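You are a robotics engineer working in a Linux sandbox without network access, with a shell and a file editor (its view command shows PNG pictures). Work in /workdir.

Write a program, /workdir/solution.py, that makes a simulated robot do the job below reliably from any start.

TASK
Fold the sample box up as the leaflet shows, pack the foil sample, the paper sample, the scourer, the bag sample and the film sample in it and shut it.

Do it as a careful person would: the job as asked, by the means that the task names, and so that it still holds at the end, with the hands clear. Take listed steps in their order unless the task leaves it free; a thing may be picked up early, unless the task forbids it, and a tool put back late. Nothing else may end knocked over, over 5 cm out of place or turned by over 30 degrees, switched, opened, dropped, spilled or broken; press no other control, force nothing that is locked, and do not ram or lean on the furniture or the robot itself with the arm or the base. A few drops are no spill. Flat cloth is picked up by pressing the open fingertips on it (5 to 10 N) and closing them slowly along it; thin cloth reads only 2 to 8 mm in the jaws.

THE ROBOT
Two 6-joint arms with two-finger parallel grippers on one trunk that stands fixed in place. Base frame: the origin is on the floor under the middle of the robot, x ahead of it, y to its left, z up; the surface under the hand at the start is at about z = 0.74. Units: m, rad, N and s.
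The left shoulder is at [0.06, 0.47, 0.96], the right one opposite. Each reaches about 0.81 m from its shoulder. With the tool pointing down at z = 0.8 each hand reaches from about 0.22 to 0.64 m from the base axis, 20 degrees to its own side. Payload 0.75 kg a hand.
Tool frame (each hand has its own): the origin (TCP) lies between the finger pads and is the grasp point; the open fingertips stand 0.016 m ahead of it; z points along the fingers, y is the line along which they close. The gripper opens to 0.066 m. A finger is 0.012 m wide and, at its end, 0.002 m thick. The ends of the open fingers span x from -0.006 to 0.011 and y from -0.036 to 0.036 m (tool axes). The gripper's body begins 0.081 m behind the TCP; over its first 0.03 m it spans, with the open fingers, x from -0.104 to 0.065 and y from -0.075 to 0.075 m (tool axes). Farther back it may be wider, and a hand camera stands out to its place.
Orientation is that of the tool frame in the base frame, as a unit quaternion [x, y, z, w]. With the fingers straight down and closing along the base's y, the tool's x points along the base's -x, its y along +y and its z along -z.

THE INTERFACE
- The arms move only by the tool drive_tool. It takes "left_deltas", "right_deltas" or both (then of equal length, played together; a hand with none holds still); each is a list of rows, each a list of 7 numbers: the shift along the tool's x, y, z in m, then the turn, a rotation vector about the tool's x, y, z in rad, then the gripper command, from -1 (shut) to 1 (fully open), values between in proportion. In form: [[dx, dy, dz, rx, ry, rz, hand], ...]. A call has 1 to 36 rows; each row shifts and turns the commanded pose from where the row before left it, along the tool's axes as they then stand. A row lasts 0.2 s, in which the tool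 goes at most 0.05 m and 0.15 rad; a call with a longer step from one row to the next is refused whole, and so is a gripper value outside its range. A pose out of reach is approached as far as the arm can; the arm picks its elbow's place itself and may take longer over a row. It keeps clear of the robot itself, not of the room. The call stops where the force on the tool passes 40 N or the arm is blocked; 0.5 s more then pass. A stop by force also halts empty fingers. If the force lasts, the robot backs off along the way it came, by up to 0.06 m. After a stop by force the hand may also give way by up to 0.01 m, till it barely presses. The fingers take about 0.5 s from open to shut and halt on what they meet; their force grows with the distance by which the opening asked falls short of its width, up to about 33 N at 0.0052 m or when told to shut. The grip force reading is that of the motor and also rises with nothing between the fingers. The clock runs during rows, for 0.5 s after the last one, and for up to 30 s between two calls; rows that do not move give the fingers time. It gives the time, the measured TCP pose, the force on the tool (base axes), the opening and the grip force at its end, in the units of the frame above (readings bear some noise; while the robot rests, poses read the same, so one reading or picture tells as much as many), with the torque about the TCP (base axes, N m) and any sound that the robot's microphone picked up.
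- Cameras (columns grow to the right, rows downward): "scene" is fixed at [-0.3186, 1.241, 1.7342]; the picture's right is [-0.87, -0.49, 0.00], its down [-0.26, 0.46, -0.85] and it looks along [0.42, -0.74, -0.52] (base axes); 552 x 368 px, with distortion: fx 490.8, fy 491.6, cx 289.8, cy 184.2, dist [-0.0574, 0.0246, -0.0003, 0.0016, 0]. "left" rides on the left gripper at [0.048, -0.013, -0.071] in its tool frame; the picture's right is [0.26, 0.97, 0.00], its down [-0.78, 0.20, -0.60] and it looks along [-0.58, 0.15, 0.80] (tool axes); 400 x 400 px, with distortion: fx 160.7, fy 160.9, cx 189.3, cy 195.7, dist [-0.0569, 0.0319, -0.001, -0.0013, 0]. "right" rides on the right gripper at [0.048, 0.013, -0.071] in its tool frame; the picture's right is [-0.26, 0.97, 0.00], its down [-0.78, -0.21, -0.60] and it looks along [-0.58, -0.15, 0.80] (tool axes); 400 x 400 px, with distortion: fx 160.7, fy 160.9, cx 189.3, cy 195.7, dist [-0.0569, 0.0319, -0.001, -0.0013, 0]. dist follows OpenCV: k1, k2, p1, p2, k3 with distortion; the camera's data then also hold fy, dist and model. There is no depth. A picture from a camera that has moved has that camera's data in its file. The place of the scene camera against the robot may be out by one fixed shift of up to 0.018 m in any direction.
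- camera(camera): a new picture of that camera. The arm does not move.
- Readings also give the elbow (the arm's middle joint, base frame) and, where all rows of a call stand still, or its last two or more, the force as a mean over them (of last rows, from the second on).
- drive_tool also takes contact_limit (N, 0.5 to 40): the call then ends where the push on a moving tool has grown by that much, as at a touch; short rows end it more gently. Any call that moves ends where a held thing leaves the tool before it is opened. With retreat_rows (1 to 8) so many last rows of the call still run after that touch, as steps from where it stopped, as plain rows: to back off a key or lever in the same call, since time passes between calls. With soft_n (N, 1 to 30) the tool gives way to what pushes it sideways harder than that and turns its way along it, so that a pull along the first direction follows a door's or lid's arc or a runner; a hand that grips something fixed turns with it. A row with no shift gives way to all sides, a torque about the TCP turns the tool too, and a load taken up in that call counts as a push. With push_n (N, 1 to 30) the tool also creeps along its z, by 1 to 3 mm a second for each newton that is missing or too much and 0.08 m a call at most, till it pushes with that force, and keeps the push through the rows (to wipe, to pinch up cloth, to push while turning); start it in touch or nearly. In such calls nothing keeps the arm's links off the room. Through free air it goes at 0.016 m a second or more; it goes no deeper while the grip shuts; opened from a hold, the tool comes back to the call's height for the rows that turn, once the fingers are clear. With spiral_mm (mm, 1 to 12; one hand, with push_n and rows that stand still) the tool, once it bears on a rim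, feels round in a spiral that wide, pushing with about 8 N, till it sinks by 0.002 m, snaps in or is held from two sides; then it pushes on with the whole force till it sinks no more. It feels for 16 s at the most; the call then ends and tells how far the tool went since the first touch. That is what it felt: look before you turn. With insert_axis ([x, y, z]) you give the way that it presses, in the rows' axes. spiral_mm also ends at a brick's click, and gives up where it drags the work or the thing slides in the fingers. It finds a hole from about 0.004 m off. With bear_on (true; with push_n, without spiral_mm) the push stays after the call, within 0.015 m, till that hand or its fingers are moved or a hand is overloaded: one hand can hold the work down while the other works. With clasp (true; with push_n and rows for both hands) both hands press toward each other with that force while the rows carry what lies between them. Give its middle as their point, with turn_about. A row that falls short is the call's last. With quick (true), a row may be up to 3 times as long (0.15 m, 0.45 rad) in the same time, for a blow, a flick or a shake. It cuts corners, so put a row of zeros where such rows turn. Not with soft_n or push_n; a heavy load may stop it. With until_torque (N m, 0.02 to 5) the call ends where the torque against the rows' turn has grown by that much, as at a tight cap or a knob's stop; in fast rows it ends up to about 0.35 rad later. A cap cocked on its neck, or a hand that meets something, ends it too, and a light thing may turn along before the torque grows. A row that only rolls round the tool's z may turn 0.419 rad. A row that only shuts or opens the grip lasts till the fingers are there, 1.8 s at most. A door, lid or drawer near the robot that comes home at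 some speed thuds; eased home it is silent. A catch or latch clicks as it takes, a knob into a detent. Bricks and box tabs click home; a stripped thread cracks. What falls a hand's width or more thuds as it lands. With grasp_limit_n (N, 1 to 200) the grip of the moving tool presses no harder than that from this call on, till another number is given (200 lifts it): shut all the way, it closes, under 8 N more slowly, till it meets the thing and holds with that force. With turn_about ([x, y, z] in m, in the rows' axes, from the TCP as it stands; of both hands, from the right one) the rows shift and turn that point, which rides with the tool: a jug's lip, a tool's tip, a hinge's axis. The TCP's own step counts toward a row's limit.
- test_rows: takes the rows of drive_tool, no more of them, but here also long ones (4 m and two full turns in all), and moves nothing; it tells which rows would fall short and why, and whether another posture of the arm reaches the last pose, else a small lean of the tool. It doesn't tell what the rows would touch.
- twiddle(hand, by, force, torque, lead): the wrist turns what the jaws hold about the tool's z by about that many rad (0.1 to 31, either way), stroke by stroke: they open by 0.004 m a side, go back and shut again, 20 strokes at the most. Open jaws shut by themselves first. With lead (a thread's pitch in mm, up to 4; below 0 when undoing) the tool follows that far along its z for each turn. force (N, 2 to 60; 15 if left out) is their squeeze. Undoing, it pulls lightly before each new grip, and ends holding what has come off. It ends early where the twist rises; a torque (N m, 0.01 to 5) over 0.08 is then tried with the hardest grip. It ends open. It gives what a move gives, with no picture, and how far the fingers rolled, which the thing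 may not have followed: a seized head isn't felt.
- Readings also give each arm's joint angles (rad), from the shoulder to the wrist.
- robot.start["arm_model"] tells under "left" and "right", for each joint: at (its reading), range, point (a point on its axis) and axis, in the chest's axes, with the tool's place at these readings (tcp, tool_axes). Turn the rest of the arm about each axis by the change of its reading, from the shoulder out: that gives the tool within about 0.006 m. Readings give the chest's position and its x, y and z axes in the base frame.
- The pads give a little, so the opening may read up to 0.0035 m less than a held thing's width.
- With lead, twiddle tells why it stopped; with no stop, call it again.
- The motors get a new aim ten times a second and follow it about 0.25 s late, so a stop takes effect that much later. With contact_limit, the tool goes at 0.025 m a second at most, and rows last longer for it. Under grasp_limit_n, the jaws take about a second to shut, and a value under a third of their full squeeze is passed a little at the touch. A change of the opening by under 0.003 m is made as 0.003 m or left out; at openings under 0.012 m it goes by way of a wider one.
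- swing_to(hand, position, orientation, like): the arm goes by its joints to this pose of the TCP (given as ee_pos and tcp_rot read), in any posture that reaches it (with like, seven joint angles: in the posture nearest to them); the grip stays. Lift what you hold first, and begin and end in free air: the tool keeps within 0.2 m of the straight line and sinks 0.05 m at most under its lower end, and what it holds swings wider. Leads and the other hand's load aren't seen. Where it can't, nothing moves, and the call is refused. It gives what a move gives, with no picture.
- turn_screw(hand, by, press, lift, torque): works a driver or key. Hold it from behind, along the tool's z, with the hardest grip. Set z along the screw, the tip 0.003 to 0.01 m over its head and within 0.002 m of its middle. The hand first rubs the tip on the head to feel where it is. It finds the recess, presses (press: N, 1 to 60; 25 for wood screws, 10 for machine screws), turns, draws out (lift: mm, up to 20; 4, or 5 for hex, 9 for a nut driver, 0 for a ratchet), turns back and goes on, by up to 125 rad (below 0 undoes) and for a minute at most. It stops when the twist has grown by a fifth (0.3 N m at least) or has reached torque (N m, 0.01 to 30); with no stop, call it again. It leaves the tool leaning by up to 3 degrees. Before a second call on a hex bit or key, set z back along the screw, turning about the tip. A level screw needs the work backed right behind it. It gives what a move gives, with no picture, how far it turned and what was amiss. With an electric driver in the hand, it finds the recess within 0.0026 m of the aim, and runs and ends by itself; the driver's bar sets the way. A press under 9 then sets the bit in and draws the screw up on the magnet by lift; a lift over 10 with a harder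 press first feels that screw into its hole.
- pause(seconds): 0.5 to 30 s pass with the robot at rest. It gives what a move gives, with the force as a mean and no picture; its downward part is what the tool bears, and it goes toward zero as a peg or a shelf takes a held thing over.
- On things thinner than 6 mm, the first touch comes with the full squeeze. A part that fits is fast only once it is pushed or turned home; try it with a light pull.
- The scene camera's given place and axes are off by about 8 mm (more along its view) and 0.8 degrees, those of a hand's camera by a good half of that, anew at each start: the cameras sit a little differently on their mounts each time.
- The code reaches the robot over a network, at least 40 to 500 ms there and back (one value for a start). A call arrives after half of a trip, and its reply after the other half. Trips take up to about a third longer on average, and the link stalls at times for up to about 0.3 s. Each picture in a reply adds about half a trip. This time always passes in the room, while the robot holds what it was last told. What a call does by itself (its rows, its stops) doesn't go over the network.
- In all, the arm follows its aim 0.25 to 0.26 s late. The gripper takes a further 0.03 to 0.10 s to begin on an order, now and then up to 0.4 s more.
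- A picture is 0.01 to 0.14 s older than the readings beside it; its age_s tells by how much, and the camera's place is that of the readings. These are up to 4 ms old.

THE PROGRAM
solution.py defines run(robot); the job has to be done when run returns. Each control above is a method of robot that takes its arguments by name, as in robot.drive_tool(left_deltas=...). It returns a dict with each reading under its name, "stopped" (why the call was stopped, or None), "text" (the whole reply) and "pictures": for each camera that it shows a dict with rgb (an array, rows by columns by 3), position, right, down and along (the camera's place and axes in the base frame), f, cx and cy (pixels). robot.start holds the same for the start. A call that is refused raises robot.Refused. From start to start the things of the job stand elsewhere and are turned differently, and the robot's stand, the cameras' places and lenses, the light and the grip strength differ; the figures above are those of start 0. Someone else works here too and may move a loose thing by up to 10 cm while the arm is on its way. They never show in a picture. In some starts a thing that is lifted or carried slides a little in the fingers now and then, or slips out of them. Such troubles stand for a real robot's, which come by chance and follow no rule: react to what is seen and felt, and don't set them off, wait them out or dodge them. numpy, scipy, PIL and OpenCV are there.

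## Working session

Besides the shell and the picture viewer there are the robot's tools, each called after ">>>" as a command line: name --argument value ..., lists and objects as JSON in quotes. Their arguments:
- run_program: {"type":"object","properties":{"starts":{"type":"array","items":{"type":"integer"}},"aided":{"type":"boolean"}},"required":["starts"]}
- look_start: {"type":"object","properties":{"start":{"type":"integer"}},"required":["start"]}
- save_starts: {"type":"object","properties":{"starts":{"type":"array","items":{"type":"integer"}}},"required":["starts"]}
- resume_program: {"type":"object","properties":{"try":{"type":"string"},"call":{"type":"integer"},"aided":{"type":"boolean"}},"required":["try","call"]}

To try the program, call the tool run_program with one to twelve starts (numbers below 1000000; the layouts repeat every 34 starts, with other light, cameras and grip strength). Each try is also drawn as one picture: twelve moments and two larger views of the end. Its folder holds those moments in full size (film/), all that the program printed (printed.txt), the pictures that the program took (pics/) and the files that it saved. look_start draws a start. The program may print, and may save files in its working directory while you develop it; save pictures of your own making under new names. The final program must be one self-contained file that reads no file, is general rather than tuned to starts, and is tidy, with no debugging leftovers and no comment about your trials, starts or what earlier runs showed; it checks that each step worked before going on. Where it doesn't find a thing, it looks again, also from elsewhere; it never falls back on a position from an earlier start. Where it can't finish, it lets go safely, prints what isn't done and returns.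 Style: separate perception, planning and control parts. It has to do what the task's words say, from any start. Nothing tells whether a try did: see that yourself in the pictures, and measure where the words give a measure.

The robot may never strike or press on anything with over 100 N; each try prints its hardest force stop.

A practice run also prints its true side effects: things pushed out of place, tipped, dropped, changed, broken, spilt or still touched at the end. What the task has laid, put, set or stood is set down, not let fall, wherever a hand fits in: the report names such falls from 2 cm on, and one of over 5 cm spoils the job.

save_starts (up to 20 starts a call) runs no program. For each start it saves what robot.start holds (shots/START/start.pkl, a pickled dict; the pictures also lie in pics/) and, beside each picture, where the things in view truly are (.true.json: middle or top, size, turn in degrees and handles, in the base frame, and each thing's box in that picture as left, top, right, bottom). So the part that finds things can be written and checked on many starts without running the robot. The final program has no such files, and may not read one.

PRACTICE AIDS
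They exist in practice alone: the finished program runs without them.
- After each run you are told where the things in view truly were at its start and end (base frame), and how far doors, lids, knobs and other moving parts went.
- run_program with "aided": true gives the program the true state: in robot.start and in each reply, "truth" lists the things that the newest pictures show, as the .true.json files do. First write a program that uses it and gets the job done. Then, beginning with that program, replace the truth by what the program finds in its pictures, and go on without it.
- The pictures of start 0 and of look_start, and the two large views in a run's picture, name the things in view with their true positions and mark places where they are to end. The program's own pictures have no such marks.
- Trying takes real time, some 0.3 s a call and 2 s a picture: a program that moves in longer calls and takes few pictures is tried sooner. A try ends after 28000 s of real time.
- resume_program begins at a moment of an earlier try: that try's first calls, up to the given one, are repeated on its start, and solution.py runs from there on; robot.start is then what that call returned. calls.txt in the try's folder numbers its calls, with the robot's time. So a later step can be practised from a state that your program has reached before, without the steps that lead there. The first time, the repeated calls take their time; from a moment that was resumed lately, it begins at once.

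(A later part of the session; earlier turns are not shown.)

```bash
cd /workdir; cat src/e_control.py src/e_moves2.py src/z_dev.py; cat dev/tr.py; cat dev/o.sh
```

```text
# ======================================================================================================
# Control
# ======================================================================================================

class Slipped(Trouble):
    """The thing that was carried has left the fingers."""


class Link:
    """The connection to the robot, with its newest readings."""

    def __init__(self, robot):
        self.robot, self.readings = robot, dict(robot.start)

    def call(self, control, **arguments):
        try:
            reply = getattr(self.robot, control)(**arguments)
        except self.robot.Refused as refusal:
            raise Trouble(f"{control} was refused: {refusal}")
        self.readings.update(reply)
        return reply

    def heard(self, sound):
        return any(line.startswith("heard") and sound in line for line in self.readings["text"].split("\n"))


class Arm(Linkage):
    """Moves one arm to true poses, making up for its errors, its softness and its friction."""

    def __init__(self, hand, link):
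        super().__init__(hand)
        self.hand, self.link = hand, link
        self.mount = inverse(self.reported) @ camera_of(link.readings["pictures"][hand])
        self.command = self.reported        # the pose that the robot has been told
        self.opening = OPEN                 # the gap that it has been told
        self.sense = np.zeros(6)            # which way each joint last went
        self.carrying = False
        self.barriers = [LEAFLET]           # what it has to keep off on its way
        self.restart()

    def restart(self):
        """Takes the arm's present pose as its goal, with no push."""
        self.goal, self.aimed = self.pose, self.joints
        self.push, self.trim = np.zeros(3), np.zeros(6)

    def reading(self, name):
        return np.array(self.link.readings[f"{self.hand}_{name}"], float)

    @property
    def joints(self):
        return np.delete(self.reading("joint angles"), 2)

    @property
    def reported(self):
        return frame(Rotation.from_quat(self.reading("tcp_rot")).as_matrix(), self.reading("ee_pos") * 1000)

    @property
    def pose(self):
        return self.true_pose(self.joints)

    @property
    def gap(self):
        return float(self.reading("finger_gap")) * 1000

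    def fingertip(self, base, side=0):
        """Where the tip of one finger (side 1 or -1 of the tool's y) is, in the frame `base`."""
        return apply(inverse(base) @ self.pose, [TIP_MIDDLE, side * (self.gap + 1) / 2, TIP])

    def photograph(self, table_hue=None):
        """A view from the hand's camera, and the joint readings at which it was taken."""
        picture = self.link.call("camera", camera=self.hand)["pictures"][self.hand]
        q = Linkage(self.hand).joints_for(camera_of(picture) @ inverse(self.mount), self.joints)
        q = self.joints if q is None else q
        return View(picture, self.camera_pose(q), table_hue), q

    def solve(self, pose, near):
        q = self.joints_for(pose, near)
        if q is None:
            raise Trouble(f"the {self.hand} hand cannot reach {np.round(pose[:3, 3])}")
        return q

    def way_to(self, pose):
        """The poses that the tool passes when the joints go evenly to a pose."""
        first, last = self.aimed, self.solve(pose, None)
        count = int(np.ceil(np.abs(last - first).max() / 0.12)) + 1
        return [self.true_pose(first + (last - first) * part) for part in np.linspace(0, 1, count + 1)[1:-1]]

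    def swing(self, pose):
        """Goes through free air to a pose by the joints."""
        if any(distance(stop, kept_clear(self, stop)) > 0 for stop in self.way_to(pose)):
            self.glide(pose)
            return
        q = self.solve(pose, None)
        command, sense = self.read_pose(q), np.sign(q - self.joints)
        reply = self.link.call("swing_to", hand=self.hand, position=(command[:3, 3] / 1000).tolist(),
                               orientation=Rotation.from_matrix(command[:3, :3]).as_quat().tolist(),
                               like=np.insert(q, 2, 0).tolist())
        if reply["stopped"]:
            self.command = self.reported
            raise Trouble(reply["stopped"])
        self.restart()
        self.command, self.goal, self.aimed, self.sense = command, pose, q, sense

    def commands_for(self, poses, anew=False):
        """The poses to tell the robot for these true ones; with `anew`, first the one for the present goal."""
        commands = []
        for pose in poses:
            q = self.solve(pose, self.aimed)
            self.sense = np.clip(self.sense + (q - self.aimed) / 0.0015, -1, 1)
            for joints in [self.aimed, q] if anew and not commands else [q]:
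                commands.append(self.read_pose(joints + self.lead(joints, self.sense, self.push) + self.trim))
            self.goal, self.aimed = pose, q
        return commands

    def move(self, *poses, gap=None, **options):
        """Goes along straight lines through poses."""
        self.opening = self.opening if gap is None else gap
        move_together({self: poses}, **options)

    def follow(self, stations, press=None, wait=0, **options):
        """Goes through (pose, gap) stations, one row each; `press` sets the downward push from now on."""
        if press is not None:
            self.push = -press * UP
        rows = list(zip(self.commands_for([pose for pose, _ in stations]), [gap for _, gap in stations]))
        drive({self: rows + rows[-1:] * wait}, **options)

    def stay(self, gap=None, **options):
        """Keeps the goal while the gap or the push changes."""
        self.follow([(self.goal, self.opening if gap is None else gap)], **options)

    def correct(self, gain=0.8):
        """Lets the next moves make up for how far the joints now lag their aim."""
        self.trim = self.trim + gain * (self.aimed - self.joints)
        self.aimed = self.joints

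    def relax(self):
        self.trim = np.zeros(6)

    def descend(self, *poses):
        """Comes down through poses, correcting the lag at each but the last."""
        for k, pose in enumerate(poses):
            if k:
                self.correct()
            self.move(pose, step=6 if k else 25)

    def rise(self, height):
        """Stops pushing and lifts the hand."""
        if self.push.any():
            self.stay(press=0)
        self.move(above(self, self.goal, height))

    def glide(self, pose):
        """Goes by the joints to a pose without sinking on the way, slowly enough for a carried thing."""
        floor = min(self.goal[2, 3], pose[2, 3])
        way = [kept_clear(self, above(self, stop, max(0.0, floor - stop[2, 3]))) for stop in self.way_to(pose)]
        self.move(*way, pose, step=40, turn=0.14)


def move_together(routes, step=28, turn=0.1, **options):
    """Takes one or both arms along straight lines through equally many poses."""
    paths = {arm: [arm.goal] for arm in routes}
    for poses in zip(*routes.values()):
        count = max(step_count(paths[arm][-1], pose, step, turn) for arm, pose in zip(routes, poses))
        for arm, pose in zip(routes, poses):
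            paths[arm] += [between(paths[arm][-1], pose, (k + 1) / count) for k in range(count)]
    drive({arm: [(command, arm.opening) for command in arm.commands_for(path[1:], anew=True)]
           for arm, path in paths.items()}, **options)


def rows_between(first, last, count, gap):
    """Rows of drive_tool that lead from one commanded pose to another."""
    turn, move = turn_of(first[:3, :3].T @ last[:3, :3]) / count, (last - first)[:3, 3] / count / 1000
    grip = np.clip(2 * gap / OPEN - 1, -1, 1)
    return [np.r_[move @ first[:3, :3] @ turned(k * turn), turn, grip].tolist() for k in range(count)]


def drive(plans, **options):
    """Sends each arm's (command, gap) stations to the robot, in as few calls as they fit."""
    arms, stations = list(plans), list(zip(*plans.values()))
    while stations:
        rows, ends, commands = {arm: [] for arm in arms}, [0], [arm.command for arm in arms]
        for station in stations:
            count = max(step_count(command, pose, 48, 0.145) for command, (pose, _) in zip(commands, station))
            if ends[-1] and ends[-1] + count > 36:
                break
            for arm, command, (pose, gap) in zip(arms, commands, station):
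                rows[arm] += rows_between(command, pose, count, gap)
            commands, sent = [pose for pose, _ in station], station
            ends.append(ends[-1] + count)
        reply = arms[0].link.call("drive_tool", **{f"{arm.hand}_deltas": rows[arm] for arm in arms}, **options)
        problem = reply["stopped"] or next((line for line in reply["text"].split("\n") if "out of reach" in line), None)
        for arm, (command, gap) in zip(arms, sent):
            arm.command, arm.opening = arm.reported if problem else command, gap
        done = len(ends) - 1
        if problem and "held thing" not in problem:
            raise Trouble(problem)
        if problem and any(arm.carrying for arm in arms):
            raise Slipped(problem)
        if problem:
            row = re.search(r"row (\d+)", problem)
            done = int(np.searchsorted(ends, int(row.group(1)))) - 1 if row else done
        stations = stations[done:]


# ------------------------------------------------------------------------------------------------------
# Moves with a sample
# ------------------------------------------------------------------------------------------------------

SAMPLE_SQUEEZE = 8.0


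def pick_up(arm, kind, pose, height):
    """From just over a sample: comes down, takes it lightly and lifts it."""
    arm.correct()
    arm.descend(shift(z=22) @ pose, shift(z=8) @ pose, pose)
    arm.stay(gap=0, wait=6, grasp_limit_n=SAMPLE_SQUEEZE)
    if not kind.width - 9 < arm.gap < kind.width + 8:
        raise Trouble(f"the jaws missed the {kind.name}")
    arm.carrying = True
    arm.move(shift(z=12) @ pose, step=6)
    arm.relax()
    arm.move(above(arm, pose, height), step=20)
    if arm.gap < kind.width - 9:
        raise Slipped(f"the {kind.name} has slipped out")


def set_down(arm, kind, pose):
    """From over its place: lowers the sample until it lies, lets go and lifts the hand."""
    arm.move(shift(z=min(arm.goal[2, 3] - pose[2, 3], 72)) @ pose, step=20)
    arm.correct()
    arm.descend(shift(z=30) @ pose, shift(z=12) @ pose, shift(z=0.5) @ pose)
    arm.carrying = False
    arm.stay(gap=kind.width + 6, wait=3)
    arm.move(shift(z=25) @ pose, step=10)
    arm.relax()
    arm.move(shift(z=70) @ pose, above(arm, pose, 150))




# ---------------- dev hooks
import pickle, traceback, sys, io
_out=open('out.txt','w'); _T={}; _log=[]; _n=[0]; _looks=[]; _job=[None]
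def P(*a): print(*a,file=_out,flush=True)
_NAMES={n:n.replace('far','left').replace('near','right').replace('wing','lid wing').replace('flap','lid flap') for n in PANELS}
def _note(r):
    for t in r.get('truth',None) or []: _T[t['name'].replace('sample box ','')]={**t,'n':_n[0]}
_call=Link.call
def _logged(self,control,**k):
    _n[0]+=1
    r=_call(self,control,**k); _note(r)
    _log.append((_n[0],control,k,{a:b for a,b in r.items() if a not in('pictures','truth')},dict(_T)))
    if r.get('stopped') or 'out of reach' in r['text']: P('  #%d STOP'%_n[0],(r['stopped'] or [l for l in r['text'].split('\n') if 'out of reach' in l][0])[:130])
    for l in r['text'].split('\n'):
        if l.startswith('heard'): P('  #%d'%_n[0],l)
    return r
Link.call=_logged
_photo=Arm.photograph
def _photograph(self,table_hue=None):
    v,q=_photo(self,table_hue); v.tag=len(_looks)
    _looks.append(dict(n=_n[0],hand=self.hand,picture=self.link.readings['pictures'][self.hand],camera=v.camera,hue=v.table_hue,q=q,tool=self.true_pose(q),gap=self.gap,truth=dict(_T),box=(_job[0].box.place,_job[0].box.angles),step=_job[0].step,lying=dict(_job[0].lying)))
    return v,q
Arm.photograph=_photograph
def _ab(n): return ''.join(w[0] for w in n.split())+('d' if n=='lid' else '')
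def _true_place():
    b=_T.get('sample box'); return None if b is None else np.array([b['centre'][0]*1000,b['centre'][1]*1000,wrap(b['yaw']+180)])
_update=Job.update_box
def _update_box(self,views,loose):
    before=self.box
    for v in views: _looks[v.tag].update(loose=loose,group=views[0].tag)
    try: _update(self,views,loose)
    finally:
        b=self.box; tp=_true_place(); tr=lambda n:_T.get(_NAMES[n],{}).get('now')
        names=[n for n in PANELS if n in loose or (tr(n) is not None and abs(tr(n)-b.angles[n])>4.5 and _T[_NAMES[n]]['n']>_n[0]-4)]
        P('  #%d t%.0f'%(_n[0],self.left.link.readings['time']),np.round(b.place,1).tolist(),'' if tp is None else 'e(%.0f %.0f %.1f)'%tuple(b.place-tp),'a%.2f'%box_agreement(views,b),' '.join('%s%s=%.0f%s'%('' if n in loose else '~',_ab(n),b.angles[n],'' if tr(n) is None else '/%.0f'%tr(n)) for n in names))
Job.update_box=_update_box
def _wrap_move(name):
    f=globals()[name]
    def g(*a,**k):
        r=f(*a,**k); P('  #%d %s'%(_n[0],name),*[x for x in a if isinstance(x,str)],*[x.name for x in a if isinstance(x,Kind)],'' if r is None else r,*(['g%.1f'%a[0].gap] if name=='pick_up' else [])); return r
    globals()[name]=g
for _name in ('pick_up','latch_front_wall'): _wrap_move(_name)
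_print=print
def print(*a,**k):
    if 'file' not in k: _print(' !',*[str(x)[:150] for x in a],file=_out,flush=True)
    _print(*a,**k)
class _Pk(pickle.Pickler):
    def persistent_id(s,o):
        if isinstance(o,type) and globals().get(o.__name__) is o and o.__module__==Job.__module__: return o.__name__
        if o is _job[0].left.link.robot: return 'robot'
def _save(job,k):
    r=job.left.link.readings; keep=r.pop('pictures',None)
    with open('state_%d.pkl'%_n[0],'wb') as f: _Pk(f).dump((job,k,_n[0],_T))
    r['pictures']=keep
def _load(f,robot):
    class U(pickle.Unpickler):
        def persistent_load(s,p): return robot if p=='robot' else globals()[p]
    return U(open(f,'rb')).load()
def run(robot):
    if RESUME:
        job,first,_n[0],T=_load('/workdir/runs/%s/state_%d.pkl'%RESUME,robot); _T.update(T)
    else: job,first=Job(robot),0
    _job[0]=job; _note(robot.start)
    try:
        for k,(name,step) in list(enumerate(job.steps()))[first:]:
            if STOP and STOP in name: break
            job.step=name; P('%d #%d t%.0f %s'%(k,_n[0],job.left.link.readings['time'],name)); step(); _save(job,k+1)
            if k==0: P('  cal',np.round(job.box.place,1),'' if _true_place() is None else np.round(job.box.place-_true_place(),1),*[np.degrees(a.errors[:6]).round(1) for a in job.arms.values()])
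            if k==1: P('  ',*['%s%s'%(n[:2],np.round(p-([*np.array(_T[n]['centre'][:2])*1000,_T[n]['yaw']] if n in _T else 0)).astype(int)) for n,p in job.lying.items()])
    except Trouble as e:
        P('FAILED',e)
        if type(robot).__name__=='Mock': raise
        job.left.link.call('camera',camera='scene')
    except Exception:
        if type(robot).__name__=='Mock': raise
        P(traceback.format_exc()[-900:])
    finally:
        P('end #%d t%.0f'%(_n[0],job.left.link.readings['time']),' '.join('%s=%.0f'%(_ab(n),_T[m]['now']) for n,m in _NAMES.items() if m in _T and 'now' in _T[m]))
        pickle.dump(_log,open('log.pkl','wb')); pickle.dump(_looks,open('looks.pkl','wb'))
"""python3 dev/tr.py RUN A B HANDS(l|r|lr) part,part"""
exec(open('/workdir/dev/lk.py').read())
import io,contextlib
AB={''.join(w[0] for w in n.split())+('d' if n=='lid' else ''):n for n in PANELS if n!='floor'}; AB['fw']='front wall'; AB['fwi']='far wing'; AB['nwi']='near wing'
f=io.StringIO()
with contextlib.redirect_stdout(f): trace(sys.argv[1],int(sys.argv[2]),int(sys.argv[3]),[h for h in HANDS if h[0] in sys.argv[4]],[AB[p] for p in sys.argv[5].split(',')] if len(sys.argv)>5 else ())
last=None
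for l in f.getvalue().split('\n'):
    if ' dr ' in l:
        l=re.sub(r' dr t\d+','',l).replace('g66/0',''); b=re.search(r'\[.*?\]',l).group(0)
        print((l.replace(b,'') if b==last else l)[:130]); last=b
# sh dev/o.sh N [FROMSTEP]: compact out.txt of the last N runs, one line a step
for d in $(ls -d /workdir/runs/* | tail -${1:-1}); do echo "== $(basename $d)"; python3 - $d ${2:-3} <<'P'
import sys,re
out=[]; on=False
for l in open(sys.argv[1]+'/out.txt').read().split('\n'):
    m=re.match(r'(\d+) #(\d+) t(\d+) (.*)',l)
    if m:
        on=int(m[1])>=int(sys.argv[2]); name=m[4]
        if on: out.append('%s#%s'%(m[1],m[2]))
    elif l.startswith(('FAILED','end','Trace')): out.append(l[:150]); on=True
    elif on and l.strip():
        l=re.sub(r' \(the readings are.*|; the commanded pose.*| e\(.*?\)| t\d+| a(0\.9[3-9]|1.00)','',l.strip())
        l=re.sub(r'\[(.*?)\]',lambda m:'[%s]'%' '.join('%.0f'%float(x) for x in m[1].split(',')) if 'place' in name or 'roll' in name or 'shut' in name else '',l) if l.startswith('#') and 'STOP' not in l else l
        if l.startswith('!'): l=l[:50]
        out[-1]+=' |'+re.sub(' +',' ',l)[:110]
print('\n'.join(out))
P
done
```

```bash
cd /workdir; python3 dev/tr.py 094_start37 222 238 lr ns; grep -n "" runs/094_start37/calls.txt | sed -n 222,240p | cut -c1-200
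```

```text
226 [422 26 -4.5]  l(-87 298 214) F(10 -5 1) r(12 -50 6)g4/0 F(-11 -12 8) 17 
227   l(-88 299 214) F(9 -5 0) r(12 -50 6)g4/0 F(14 14 19) 17 
229   l(-140 46 30) F(2 -4 6) r(13 -50 6)g4/0 F(10 12 19) 17 
230   l(-139 46 4) F(-1 5 5) r(13 -51 6)g4/0 F(10 10 20) 17 
231 [422 25 -4.5]  l(-109 44 29) F(-17 17 6) r(13 -50 5)g4/0 F(6 7 20) 52 
232   l(-49 47 34) F(-19 15 5) r(12 -50 6)g4/0 F(7 7 20) 136 
233 [424 23 -4.5]  l(-42 46 30) F(7 -8 3) r(11 -49 6)g4/0 F(2 2 2) 145 stopped in row 3 (left hand): the force on the tool passed 
234   l(-43 45 30) F(-9 10 0) r(13 -50 7)g4/0 F(3 3 1) 144 
235 [434 20 -7.5]  l(-54 45 144) F(-2 2 -9) r(5 -48 7)g4/0 F(2 2 0) 80 
236 [436 20 -7.5]  l(-55 44 145) F(-1 0 -9) r(14 -38 29)g18/0 F(-1 1 -6) 80 
237   l(-55 45 146) F(0 -2 -7) r(10 -42 183)g18/0 F(-2 -1 -9) 80 
222:222 421.4 s swing_to
223:223 421.8 s camera
224:224 424.0 s swing_to
225:225 427.2 s swing_to
226:226 429.3 s drive_tool
227:227 430.6 s drive_tool
228:228 432.4 s swing_to
229:229 434.1 s drive_tool
230:230 436.0 s drive_tool
231:231 439.2 s drive_tool
232:232 441.6 s drive_tool
233:233 443.4 s drive_tool
234:234 445.1 s drive_tool
235:235 447.1 s drive_tool
236:236 448.8 s drive_tool
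237:237 450.9 s drive_tool
238:238 452.7 s swing_to
239:239 455.9 s swing_to
240:240 457.8 s swing_to
```

```bash
cd /workdir; cat dev/lk.py; sh dev/o.sh 6 6 | cut -c1-900 | grep -E "^(==|7#|8#)"
```

```text
exec(open('/workdir/dev/lib.py').read())
def rundir(r): return sorted(glob.glob('/workdir/runs/%s*'%r))[-1]
def looks(r): return pickle.load(open(rundir(r)+'/looks.pkl','rb'))
def log(r): return pickle.load(open(rundir(r)+'/log.pkl','rb'))
def view_of(l): return View(l['picture'],l['camera'],l['hue'])
NAMES={n:n.replace('far','left').replace('near','right').replace('wing','lid wing').replace('flap','lid flap') for n in PANELS}
def true_angles(l): return {n:l['truth'][m]['now'] for n,m in NAMES.items() if m in l['truth'] and 'now' in l['truth'][m]}
def tbox(l,off=(2,7.7,.6)):
    b=l['truth']['sample box']; return Box(np.array([b['centre'][0]*1000,b['centre'][1]*1000,wrap(b['yaw']+180)])+off,true_angles(l))
def draw_all(l,box,k=2,crop=None,alledges=False):
    v=view_of(l); o=v.outline(box.shape,box.frames()); im=cv2.resize(l['picture']['rgb'],None,fx=k,fy=k,interpolation=cv2.INTER_CUBIC)
    inner,outer=(sample_at(v.card,o.pixels+j*o.normals) for j in (-3,3))
    if alledges:
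        for p in v.project(box.shape.placed(box.frames())): cv2.circle(im,(int((p[0]+.5)*k),int((p[1]+.5)*k)),0,(0,0,255),-1)
    for p,i,u in zip(o.pixels,inner,outer): cv2.circle(im,(int((p[0]+.5)*k),int((p[1]+.5)*k)),1,(0,255,0) if i>.5 and u<.5 else (255,0,0) if i<.4 or u>.6 else (255,255,0),-1)
    return im if crop is None else im[:crop*k]
class _U(pickle.Unpickler):
    def persistent_load(s,p): return None if p=='robot' else globals()[p]
def state(r,n=None):
    fs=sorted(glob.glob(rundir(r)+'/state_*.pkl'),key=lambda f:int(f.split('_')[-1][:-4]))
    if not fs: return state(*re.findall(r"\('(\d+_start\d+)', ?(\d+)\)",open(rundir(r)+'/solution.py').read())[0][:1])
    return _U(open(fs[-1] if n is None else rundir(r)+'/state_%d.pkl'%n,'rb')).load()[0]
def trace(r,a,b,hands=HANDS,parts=(),off=None):
    job=state(r); G=log(r); L=looks(r)
    off=gauge(r) if off is None else off
    for n,c,k,rep,T in G:
        if a<=n<=b and 'time' in rep:
            box=tbox(dict(truth=T),off); s=''
            for h in hands:
                q=np.delete(np.array(rep[h+'_joint angles']),2); p=apply(inverse(box.pose)@job.arms[h].true_pose(q),[4,0,16])
                s+=' %s(%.0f %.0f %.0f)g%.0f/%.0f F(%.0f %.0f %.0f)'%(h[0],*p,rep[h+'_finger_gap']*1000,rep[h+'_grasp_force'],*rep[h+'_ft_force'])
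            print(n,c[:2],'t%.0f'%rep['time'],'[%.0f %.0f %.1f]'%tuple(box.place),s,*['%.0f'%box.angles[p] for p in parts],rep['stopped'] or '')
def gauge(r):
    e=np.array([[float(x) for x in m] for m in re.findall(r' e\((\S+) (\S+) (\S+)\)',open(rundir(r)+'/out.txt').read())]); return np.median(e,0) if len(e) else np.zeros(3)
== 094_start34
7#209 |#225 ~ffe=101/96 ns=6/4 |#242 ~ffe=101/96 ns=11/16 |#258 ~ffe=101/96 ns=82/84 nfe=-40/-35 nbe=-35/-35
8#258 |#270 STOP stopped in row 6 (right hand): the force on the tool passed its limit at 40 N |! Backing off: stopped in row 6 (right hand): the  |#285 ~ffe=101/96 ns=81/84 nfe=76/76 ~nbe=-35/-27 |#298 a0.88 ~ffe=101/96 ns=82/84 nfe=92/92 ~nbe=-35/-27 |#322 a0.91 ~ffe=101/96 ns=82/84 nbe=91/92
== 094_start37
7#206 |#223 ns=13/17 |#233 STOP stopped in row 3 (left hand): the force on the tool passed its limit at 40 N |! Backing off: stopped in row 3 (left hand): the f |#248 ns=78/80 nfe=19/-8 nbe=-7/-8 |#263 ns=88/88 nfe=-39/-35 nbe=-35/-35
8#263 |#276 STOP stopped in row 5 (right hand): the force on the tool passed its limit at 40 N |! Backing off: stopped in row 5 (right hand): the  |#291 ns=87/88 nfe=77/76 |#304 ns=89/89 nfe=93/93 |#323 STOP stopped in row 7 (right hand): the held thing left the tool |#329 ns=89/89 nbe=97/98
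== 094_start40
7#218 |#235 ns=14/16 |#245 STOP stopped in row 3 (left hand): the force on the tool passed its limit at 40 N |! Backing off: stopped in row 3 (left hand): the f |#260 ns=77/80 nfe=15/-12 nbe=-2/-12 |#269 STOP stopped in row 3 (left hand): the force on the tool passed its limit at 40 N |! Backing off: stopped in row 3 (left hand): the f |#284 ns=81/84 nfe=18/-14 nbe=-8/-14
8#284 |! Backing off: the jaws missed the near front ear |#306 a0.90 ns=78/81 nfe=-17/-14 ~nbe=-8/-14 |#327 a0.92 ns=82/85 nfe=90/90 ~nbe=-8/-14 |#351 a0.92 ns=82/85 nbe=90/91
== 094_start44
7#207 |#224 ns=13/17 |#240 ns=82/83 nfe=-39/-36 nbe=-35/-36
8#240 |#258 ns=83/84 nfe=91/91 |#282 ns=82/84 nbe=91/92
== 094_start47
7#241 |#258 ns=11/17 |#268 STOP stopped in row 3 (left hand): the force on the tool passed its limit at 40 N |! Backing off: stopped in row 3 (left hand): the f |#283 ns=77/79 nfe=19/-8 nbe=-5/-8 |#299 ns=89/90 nfe=-43/-38 nbe=-37/-38
8#299 |#312 STOP stopped in row 3 (right hand): the force on the tool passed its limit at 40 N |! Backing off: stopped in row 3 (right hand): the  |#327 ns=89/90 nfe=77/76 |#340 ns=90/90 nfe=92/92 |#364 ns=79/80 nbe=76/75 |#369 STOP stopped in row 7 (right hand): the held thing left the tool |#375 ns=80/83 nbe=96/97
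== 094_start55
7#221 |#237 ns=13/16 |#253 ns=85/85 nfe=-41/-36 nbe=-35/-36
8#253 |#266 STOP stopped in row 3 (left hand): the force on the tool passed its limit at 40 N |! Backing off: stopped in row 3 (left hand): the f |#281 ns=83/84 nfe=75/76 |#294 ns=85/85 nfe=92/92 |#318 a0.92 ns=84/86 nbe=92/92
```

```bash
cd /workdir; cat src/a_geometry.py src/b_models.py
```

```text
"""Folds the sample box, packs the five samples into it and shuts it.

Lengths are in millimetres, forces in newtons and angles in degrees, except joint angles (radians).
Poses are 4 x 4 matrices in the base frame. The box frame stands on the table under the middle of the
box's floor, with y toward the front wall, x away from the robot and z up.

Parts: geometry, models (arm, box, samples), perception, planning, control, and the job itself.
"""
import itertools
import re
from collections import namedtuple
from functools import lru_cache

import cv2
import numpy as np
from scipy.ndimage import map_coordinates
from scipy.spatial.transform import Rotation


class Trouble(Exception):
    """A step did not work out."""


# ======================================================================================================
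# Geometry
# ======================================================================================================

TABLE = 740.0
UP = np.array([0.0, 0.0, 1.0])
DOWN = np.diag([-1.0, 1.0, -1.0])


def sin(degrees):
    return np.sin(np.radians(degrees))


def cos(degrees):
    return np.cos(np.radians(degrees))


def polar(degrees):
    return np.array([cos(degrees), sin(degrees)])


def bearing(vector):
    return np.degrees(np.arctan2(vector[1], vector[0]))


def wrap(degrees, period=360):
    return (degrees + period / 2) % period - period / 2


def turned(vector):
    """Rotation matrix of a rotation vector (radians)."""
    return cv2.Rodrigues(np.asarray(vector, float))[0]


def turn_of(rotation):
    """Rotation vector (radians) of a rotation matrix."""
    return Rotation.from_matrix(rotation).as_rotvec()


def rot(axis, degrees):
    return turned(np.radians(degrees) * np.eye(3)["xyz".index(axis)])


def frame(rotation=None, origin=(0, 0, 0)):
    pose = np.eye(4)
    pose[:3, 3] = origin
    if rotation is not None:
        pose[:3, :3] = rotation
    return pose


def shift(x=0.0, y=0.0, z=0.0):
    return frame(None, (x, y, z))


def on_table(x, y, yaw, height=0.0):
    return frame(rot("z", yaw), (x, y, TABLE + height))


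def inverse(pose):
    return frame(pose[:3, :3].T, -pose[:3, :3].T @ pose[:3, 3])


def apply(pose, points):
    return np.asarray(points) @ pose[:3, :3].T + pose[:3, 3]


def between(first, last, part):
    turn = turn_of(first[:3, :3].T @ last[:3, :3])
    return frame(first[:3, :3] @ turned(part * turn), (1 - part) * first[:3, 3] + part * last[:3, 3])


def distance(first, last):
    return np.linalg.norm((last - first)[:3, 3])


def step_count(first, last, step, turn):
    """Steps of at most `step` mm and `turn` radians that lead from one pose to another."""
    angle = np.linalg.norm(turn_of(first[:3, :3].T @ last[:3, :3]))
    return int(max(1, np.ceil(distance(first, last) / step), np.ceil(angle / turn)))


def robust_fit(residuals, guess, prior, spread, scale, rounds=2):
    """Gauss-Newton fit with outliers damped beyond `scale` and a normal prior on the values.

    Returns the values and their standard deviations.
    """
    values, spread = np.array(guess, float), np.asarray(spread, float)
    for _ in range(rounds):
        errors = residuals(values)
        slopes = np.stack([(residuals(values + nudge) - errors) * 1e3 for nudge in np.diag(spread) * 1e-3], 1)
        weights = 1 / (scale ** 2 + errors ** 2) / 4
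        normal = slopes.T @ (slopes * weights[:, None]) + np.eye(len(values))
        values -= spread * np.linalg.solve(normal, slopes.T @ (weights * errors) + (values - prior) / spread)
    return values, spread * np.sqrt(np.diag(np.linalg.inv(normal)))


# ======================================================================================================
# Models
# ======================================================================================================

HANDS = ("left", "right")


class Linkage:
    """Kinematics of one arm, with the errors by which the true arm differs from its readings.

    `errors` holds six joint offsets, the turn and shift of the camera on its mount, and the turn and
    shift of the shoulder.
    """
    UPPER, FORE, HAND = np.array([59.55, 0.0, 300.0]), 300.0, 199.8
    LIMITS = np.array([[-3.054, -1.815, 0.035, -3.054, -1.833, -3.054], [3.054, 1.222, 3.106, 3.054, 2.199, 3.054]])
    ERROR_SPREAD = np.repeat([0.07, 0.01, 5.0, 0.02, 8.0], [6, 3, 3, 3, 3])
    STIFFNESS = np.array([200, 245, 245, 60, 85, 15.0])

    def __init__(self, hand):
        self.sign = -1 if hand == "left" else 1
        self.shoulder = np.array([60.0, -470.0 * self.sign, 960.0])
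        self.errors = np.zeros(18)
        self.mount = np.eye(4)

    def chain(self, q):
        """Tool pose as read at these joint angles, and a point on and the direction of each joint's axis."""
        s = self.sign
        swivel = turned([0, 0, s * q[0]])
        elbow = self.shoulder + swivel @ turned([0, q[1], 0]) @ self.UPPER
        forearm = swivel @ turned([0, q[1] + q[2], 0])
        wrist = elbow + self.FORE * forearm[:, 2]
        rolled = forearm @ turned([0, 0, s * q[3]])
        tool = rolled @ turned([0, q[4], 0]) @ turned([0, 0, s * q[5]])
        points = np.array([self.shoulder, self.shoulder, elbow, wrist, wrist, wrist])
        axes = np.array([s * UP, swivel[:, 1], swivel[:, 1], s * forearm[:, 2], rolled[:, 1], s * tool[:, 2]])
        return frame(tool, wrist + self.HAND * tool[:, 2]), points, axes

    def read_pose(self, q):
        return self.chain(q)[0]

    def jacobian(self, q):
        tool, points, axes = self.chain(q)
        return np.cross(axes, tool[:3, 3] - points).T

    def stand(self, errors):
        return frame(turned(errors[12:15]), self.shoulder + errors[15:]) @ shift(*-self.shoulder)

    def true_pose(self, q, errors=None):
        errors = self.errors if errors is None else errors
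        return self.stand(errors) @ self.read_pose(q + errors[:6])

    def camera_pose(self, q, errors=None):
        errors = self.errors if errors is None else errors
        return self.true_pose(q, errors) @ self.mount @ frame(turned(errors[6:9]), errors[9:12])

    def stretch(self, pose):
        """Distance of the wrist from the shoulder."""
        return np.linalg.norm(pose[:3, 3] - self.HAND * pose[:3, 2] - self.shoulder - self.errors[15:])

    def joints_for(self, pose, near=None):
        """Joint readings at which the tool truly has this pose, or None where there are none."""
        s, pose = self.sign, inverse(self.stand(self.errors)) @ pose
        wrist = pose[:3, 3] - self.HAND * pose[:3, 2] - self.shoulder
        upper, kink = np.linalg.norm(self.UPPER), np.arctan2(self.UPPER[0], self.UPPER[2])
        cosine = (wrist @ wrist - upper ** 2 - self.FORE ** 2) / (2 * upper * self.FORE)
        if abs(cosine) > 0.99:
            return None
        bend, swivel = np.arccos(cosine), np.arctan2(wrist[1], wrist[0])
        pitch = np.arctan2(np.hypot(*wrist[:2]), wrist[2]) - np.arctan2(self.FORE * np.sin(bend), upper + self.FORE * cosine)
        m = (turned([0, 0, swivel]) @ turned([0, pitch + bend, 0])).T @ pose[:3, :3]
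        postures = [np.array([s * swivel, pitch - kink, bend + kink, s * np.arctan2(k * m[1, 2], k * m[0, 2]),
                              k * np.arccos(np.clip(m[2, 2], -1, 1)), s * np.arctan2(k * m[2, 1], -k * m[2, 0])])
                    - self.errors[:6] for k in (1, -1)]
        q = postures[0] if near is None else min(postures, key=lambda q: np.abs(q - near).max())
        return q if self.room(q) > 0.01 else None

    def room(self, q):
        """Least distance of a joint from its limit."""
        return min((q - self.LIMITS[0]).min(), (self.LIMITS[1] - q).min())

    def lead(self, q, sense, force):
        """Angles by which the aim has to lead the soft joints to overcome weight and friction and to push."""
        tool, points, axes = self.chain(q)
        masses = [((points[1] + points[2]) / 2, 0.8, 2), ((points[2] + points[3]) / 2, 0.9, 3),
                  (points[3] + 70 * tool[:3, 2], 0.8, 6)]
        weight = np.zeros(6)
        for centre, mass, carriers in masses:
            weight[:carriers] += (np.cross(centre - points, -9.8e-3 * mass * UP) * axes).sum(1)[:carriers]
        push = self.jacobian(q).T @ force / 1000
        sag = np.array([0, -5.5 - 2.4 * weight[1], -4.7, -20 * weight[3], -1.2 - 12 * weight[4], 0])
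        friction = np.array([2.8, 7.5 + 1.6 * abs(weight[1] - push[1]), 7.5, 2.8, 4.4, 2.8])
        return (sag + sense * friction * (0.6 if force.any() else 1)) / 1000 + push / self.STIFFNESS


class Shape:
    """A solid made of convex pieces, given by points along their edges and the edges' directions."""

    def __init__(self, pieces, spacing):
        rows = []
        for number, (part, outline, low, high) in enumerate(pieces):
            rims = [np.c_[outline, np.full(len(outline), z)] for z in (low, high)]
            edges = [*zip(*rims)] + [edge for rim in rims for edge in zip(rim, np.roll(rim, -1, 0))]
            for first, last in edges:
                length = np.linalg.norm(last - first)
                count = int(np.ceil(length / spacing))
                rows += [np.r_[first + (last - first) * k / count, (last - first) / length, number, part, k > 0]
                         for k in range(count)]
        rows = np.array(rows)
        self.points, self.directions = rows[:, :3], rows[:, 3:6]
        self.pieces = [np.flatnonzero(rows[:, 6] == number) for number in range(len(pieces))]
        self.parts, self.plain = rows[:, 7].astype(int), rows[:, 8] > 0

    def placed(self, frames, chosen=slice(None), along=0.0):
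        """The edge points, moved `along` their edges, with each part in its frame."""
        frames = frames[self.parts[chosen]]
        points = self.points[chosen] + along * self.directions[chosen]
        return np.einsum("nij,nj->ni", frames[:, :3, :3], points) + frames[:, :3, 3]


def rectangle(x0, x1, y0, y1):
    return np.array([(x0, y0), (x1, y0), (x1, y1), (x0, y1)], float)


Panel = namedtuple("Panel", "parent outward hinge outline")
CARD = 3.0
ENDS = {"far": 1, "near": -1}


def blank_panels():
    """The flat blank: each panel's parent, the direction it points in, its hinge's distance and its outline."""
    panels = {
        "floor": Panel(None, 0, 0, rectangle(-109, 109, -89, 89)),
        "front wall": Panel("floor", 90, 89, rectangle(-107, 107, 89, 144.3)),
        "wall top": Panel("front wall", 90, 144.3, rectangle(-106.8, 106.8, 144.3, 151)),
        "inner wall": Panel("wall top", 90, 151, np.array([(-106.5, 151), (106.5, 151), (104, 203.8), (-104, 203.8)])),
        "back wall": Panel("floor", -90, 89, rectangle(-107, 107, -144, -89)),
        "lid": Panel("back wall", -90, 144, rectangle(-104.4, 104.4, -312, -144)),
        "flap": Panel("lid", -90, 312, np.array([(-101, -312), (101, -312), (88, -361), (-88, -361)])),
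    }
    ear = np.array([(109, 85.6), (164.4, 85.6), (162, 127), (152.7, 146.3), (109, 146)])
    wing = np.array([(104.4, -149.7), (120.2, -156), (132.7, -168.6), (144.5, -187.1), (152, -203.1),
                     (152, -288.4), (104.4, -308)])
    for end, sign in ENDS.items():
        panels[f"{end} side"] = Panel("floor", 90 - 90 * sign, 109, rectangle(109 * sign, 164.4 * sign, -85.6, 85.6))
        panels[f"{end} front ear"] = Panel(f"{end} side", 90, 85.6, ear * [sign, 1])
        panels[f"{end} back ear"] = Panel(f"{end} side", -90, 85.6, ear * [sign, -1])
        panels[f"{end} wing"] = Panel("lid", 90 - 90 * sign, 104.4, wing * [sign, 1])
    return panels


PANELS = blank_panels()
TABS = [np.array([(43, 203.8), (75, 203.8), (72, 206.9), (46, 206.9)]) * [sign, 1] for sign in (1, -1)]


def panel_width(name):
    """How far a panel extends from its hinge."""
    panel = PANELS[name]
    return (panel.outline @ polar(panel.outward)).max() - panel.hinge


class Box:
    """The box's place on the table and the angle of each of its creases."""
    shape = Shape([(k, panel.outline, 0, CARD) for k, panel in enumerate(PANELS.values())]
                  + [(list(PANELS).index("inner wall"), tab, 0, CARD) for tab in TABS], 6)

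    def __init__(self, place, angles=None):
        self.place = np.array(place, float)
        self.angles = {**dict.fromkeys(PANELS, 0.0), **(angles or {})}

    @property
    def pose(self):
        return on_table(*self.place)

    def changed(self, place=None, angles=None):
        return Box(self.place if place is None else place, {**self.angles, **(angles or {})})

    def frames(self):
        """For each panel, the transform from the flat blank to the base frame."""
        frames = {None: self.pose}
        for name, panel in PANELS.items():
            out = np.r_[polar(panel.outward), 0]
            pivot = panel.hinge * out + CARD / 2 * UP
            fold = turned(np.radians(self.angles[name]) * np.array([out[1], -out[0], 0]))
            frames[name] = frames[panel.parent] @ frame(fold, pivot - fold @ pivot)
        return np.array([frames[name] for name in PANELS])


class Kind:
    """One of the things to pack: its size, its hand, its telling colour and its place in the box."""

    def __init__(self, name, size, rolled, hand, hues, share, slot):
        self.name, self.hand, self.hues, self.share, self.slot = name, hand, hues, share, slot
        self.length, self.width, self.height = self.size = np.array(size, float)
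        section = rectangle(-0.5, 0.5, -0.5, 0.5) if not rolled else polar(np.arange(0, 360, 30)).T / 2
        cuts = np.linspace(-0.5, 0.5, 5) * self.length
        self.shape = Shape([(0, section * self.size[1:], low, high) for low, high in zip(cuts, cuts[1:])], 4)
        self.shape.points, self.shape.directions = np.roll(self.shape.points, 1, 1), np.roll(self.shape.directions, 1, 1)

    def pose(self, place, base=0.0):
        """Pose of its middle, x along its length, when it lies at a place `base` above the table."""
        return on_table(*place, base + self.height / 2)


# hues: bounds (low, high, low, high) of log(R/G) and log(B/G) against the table's; share: how much of the
# thing has that colour; slot: x and y in the box frame, and the height of what it lies on there.
KINDS = [
    Kind("foil sample", (140, 34, 22), False, "left", [(0.40, 1.6, -0.9, 0.3), (0.2, 0.4, 0.02, 0.3)], 0.5, (62, -6, CARD)),
    Kind("paper sample", (140, 34, 22), False, "left", [(-1.2, 0.02, -3.0, -0.25)], 0.4, (19, -6, CARD)),
    Kind("scourer", (70, 42, 22), False, "right", [(-1.6, 0.05, 0.36, 2.0)], 0.4, (41, -20, CARD + 22)),
    Kind("bag sample", (135, 26, 26), True, "right", [(-0.9, -0.10, 0.05, 0.34)], 0.2, (-25, -6, CARD)),
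    Kind("film sample", (135, 26, 26), True, "right", [(0.10, 0.42, -2.5, -0.30)], 0.08, (-64, -6, CARD)),
]
```

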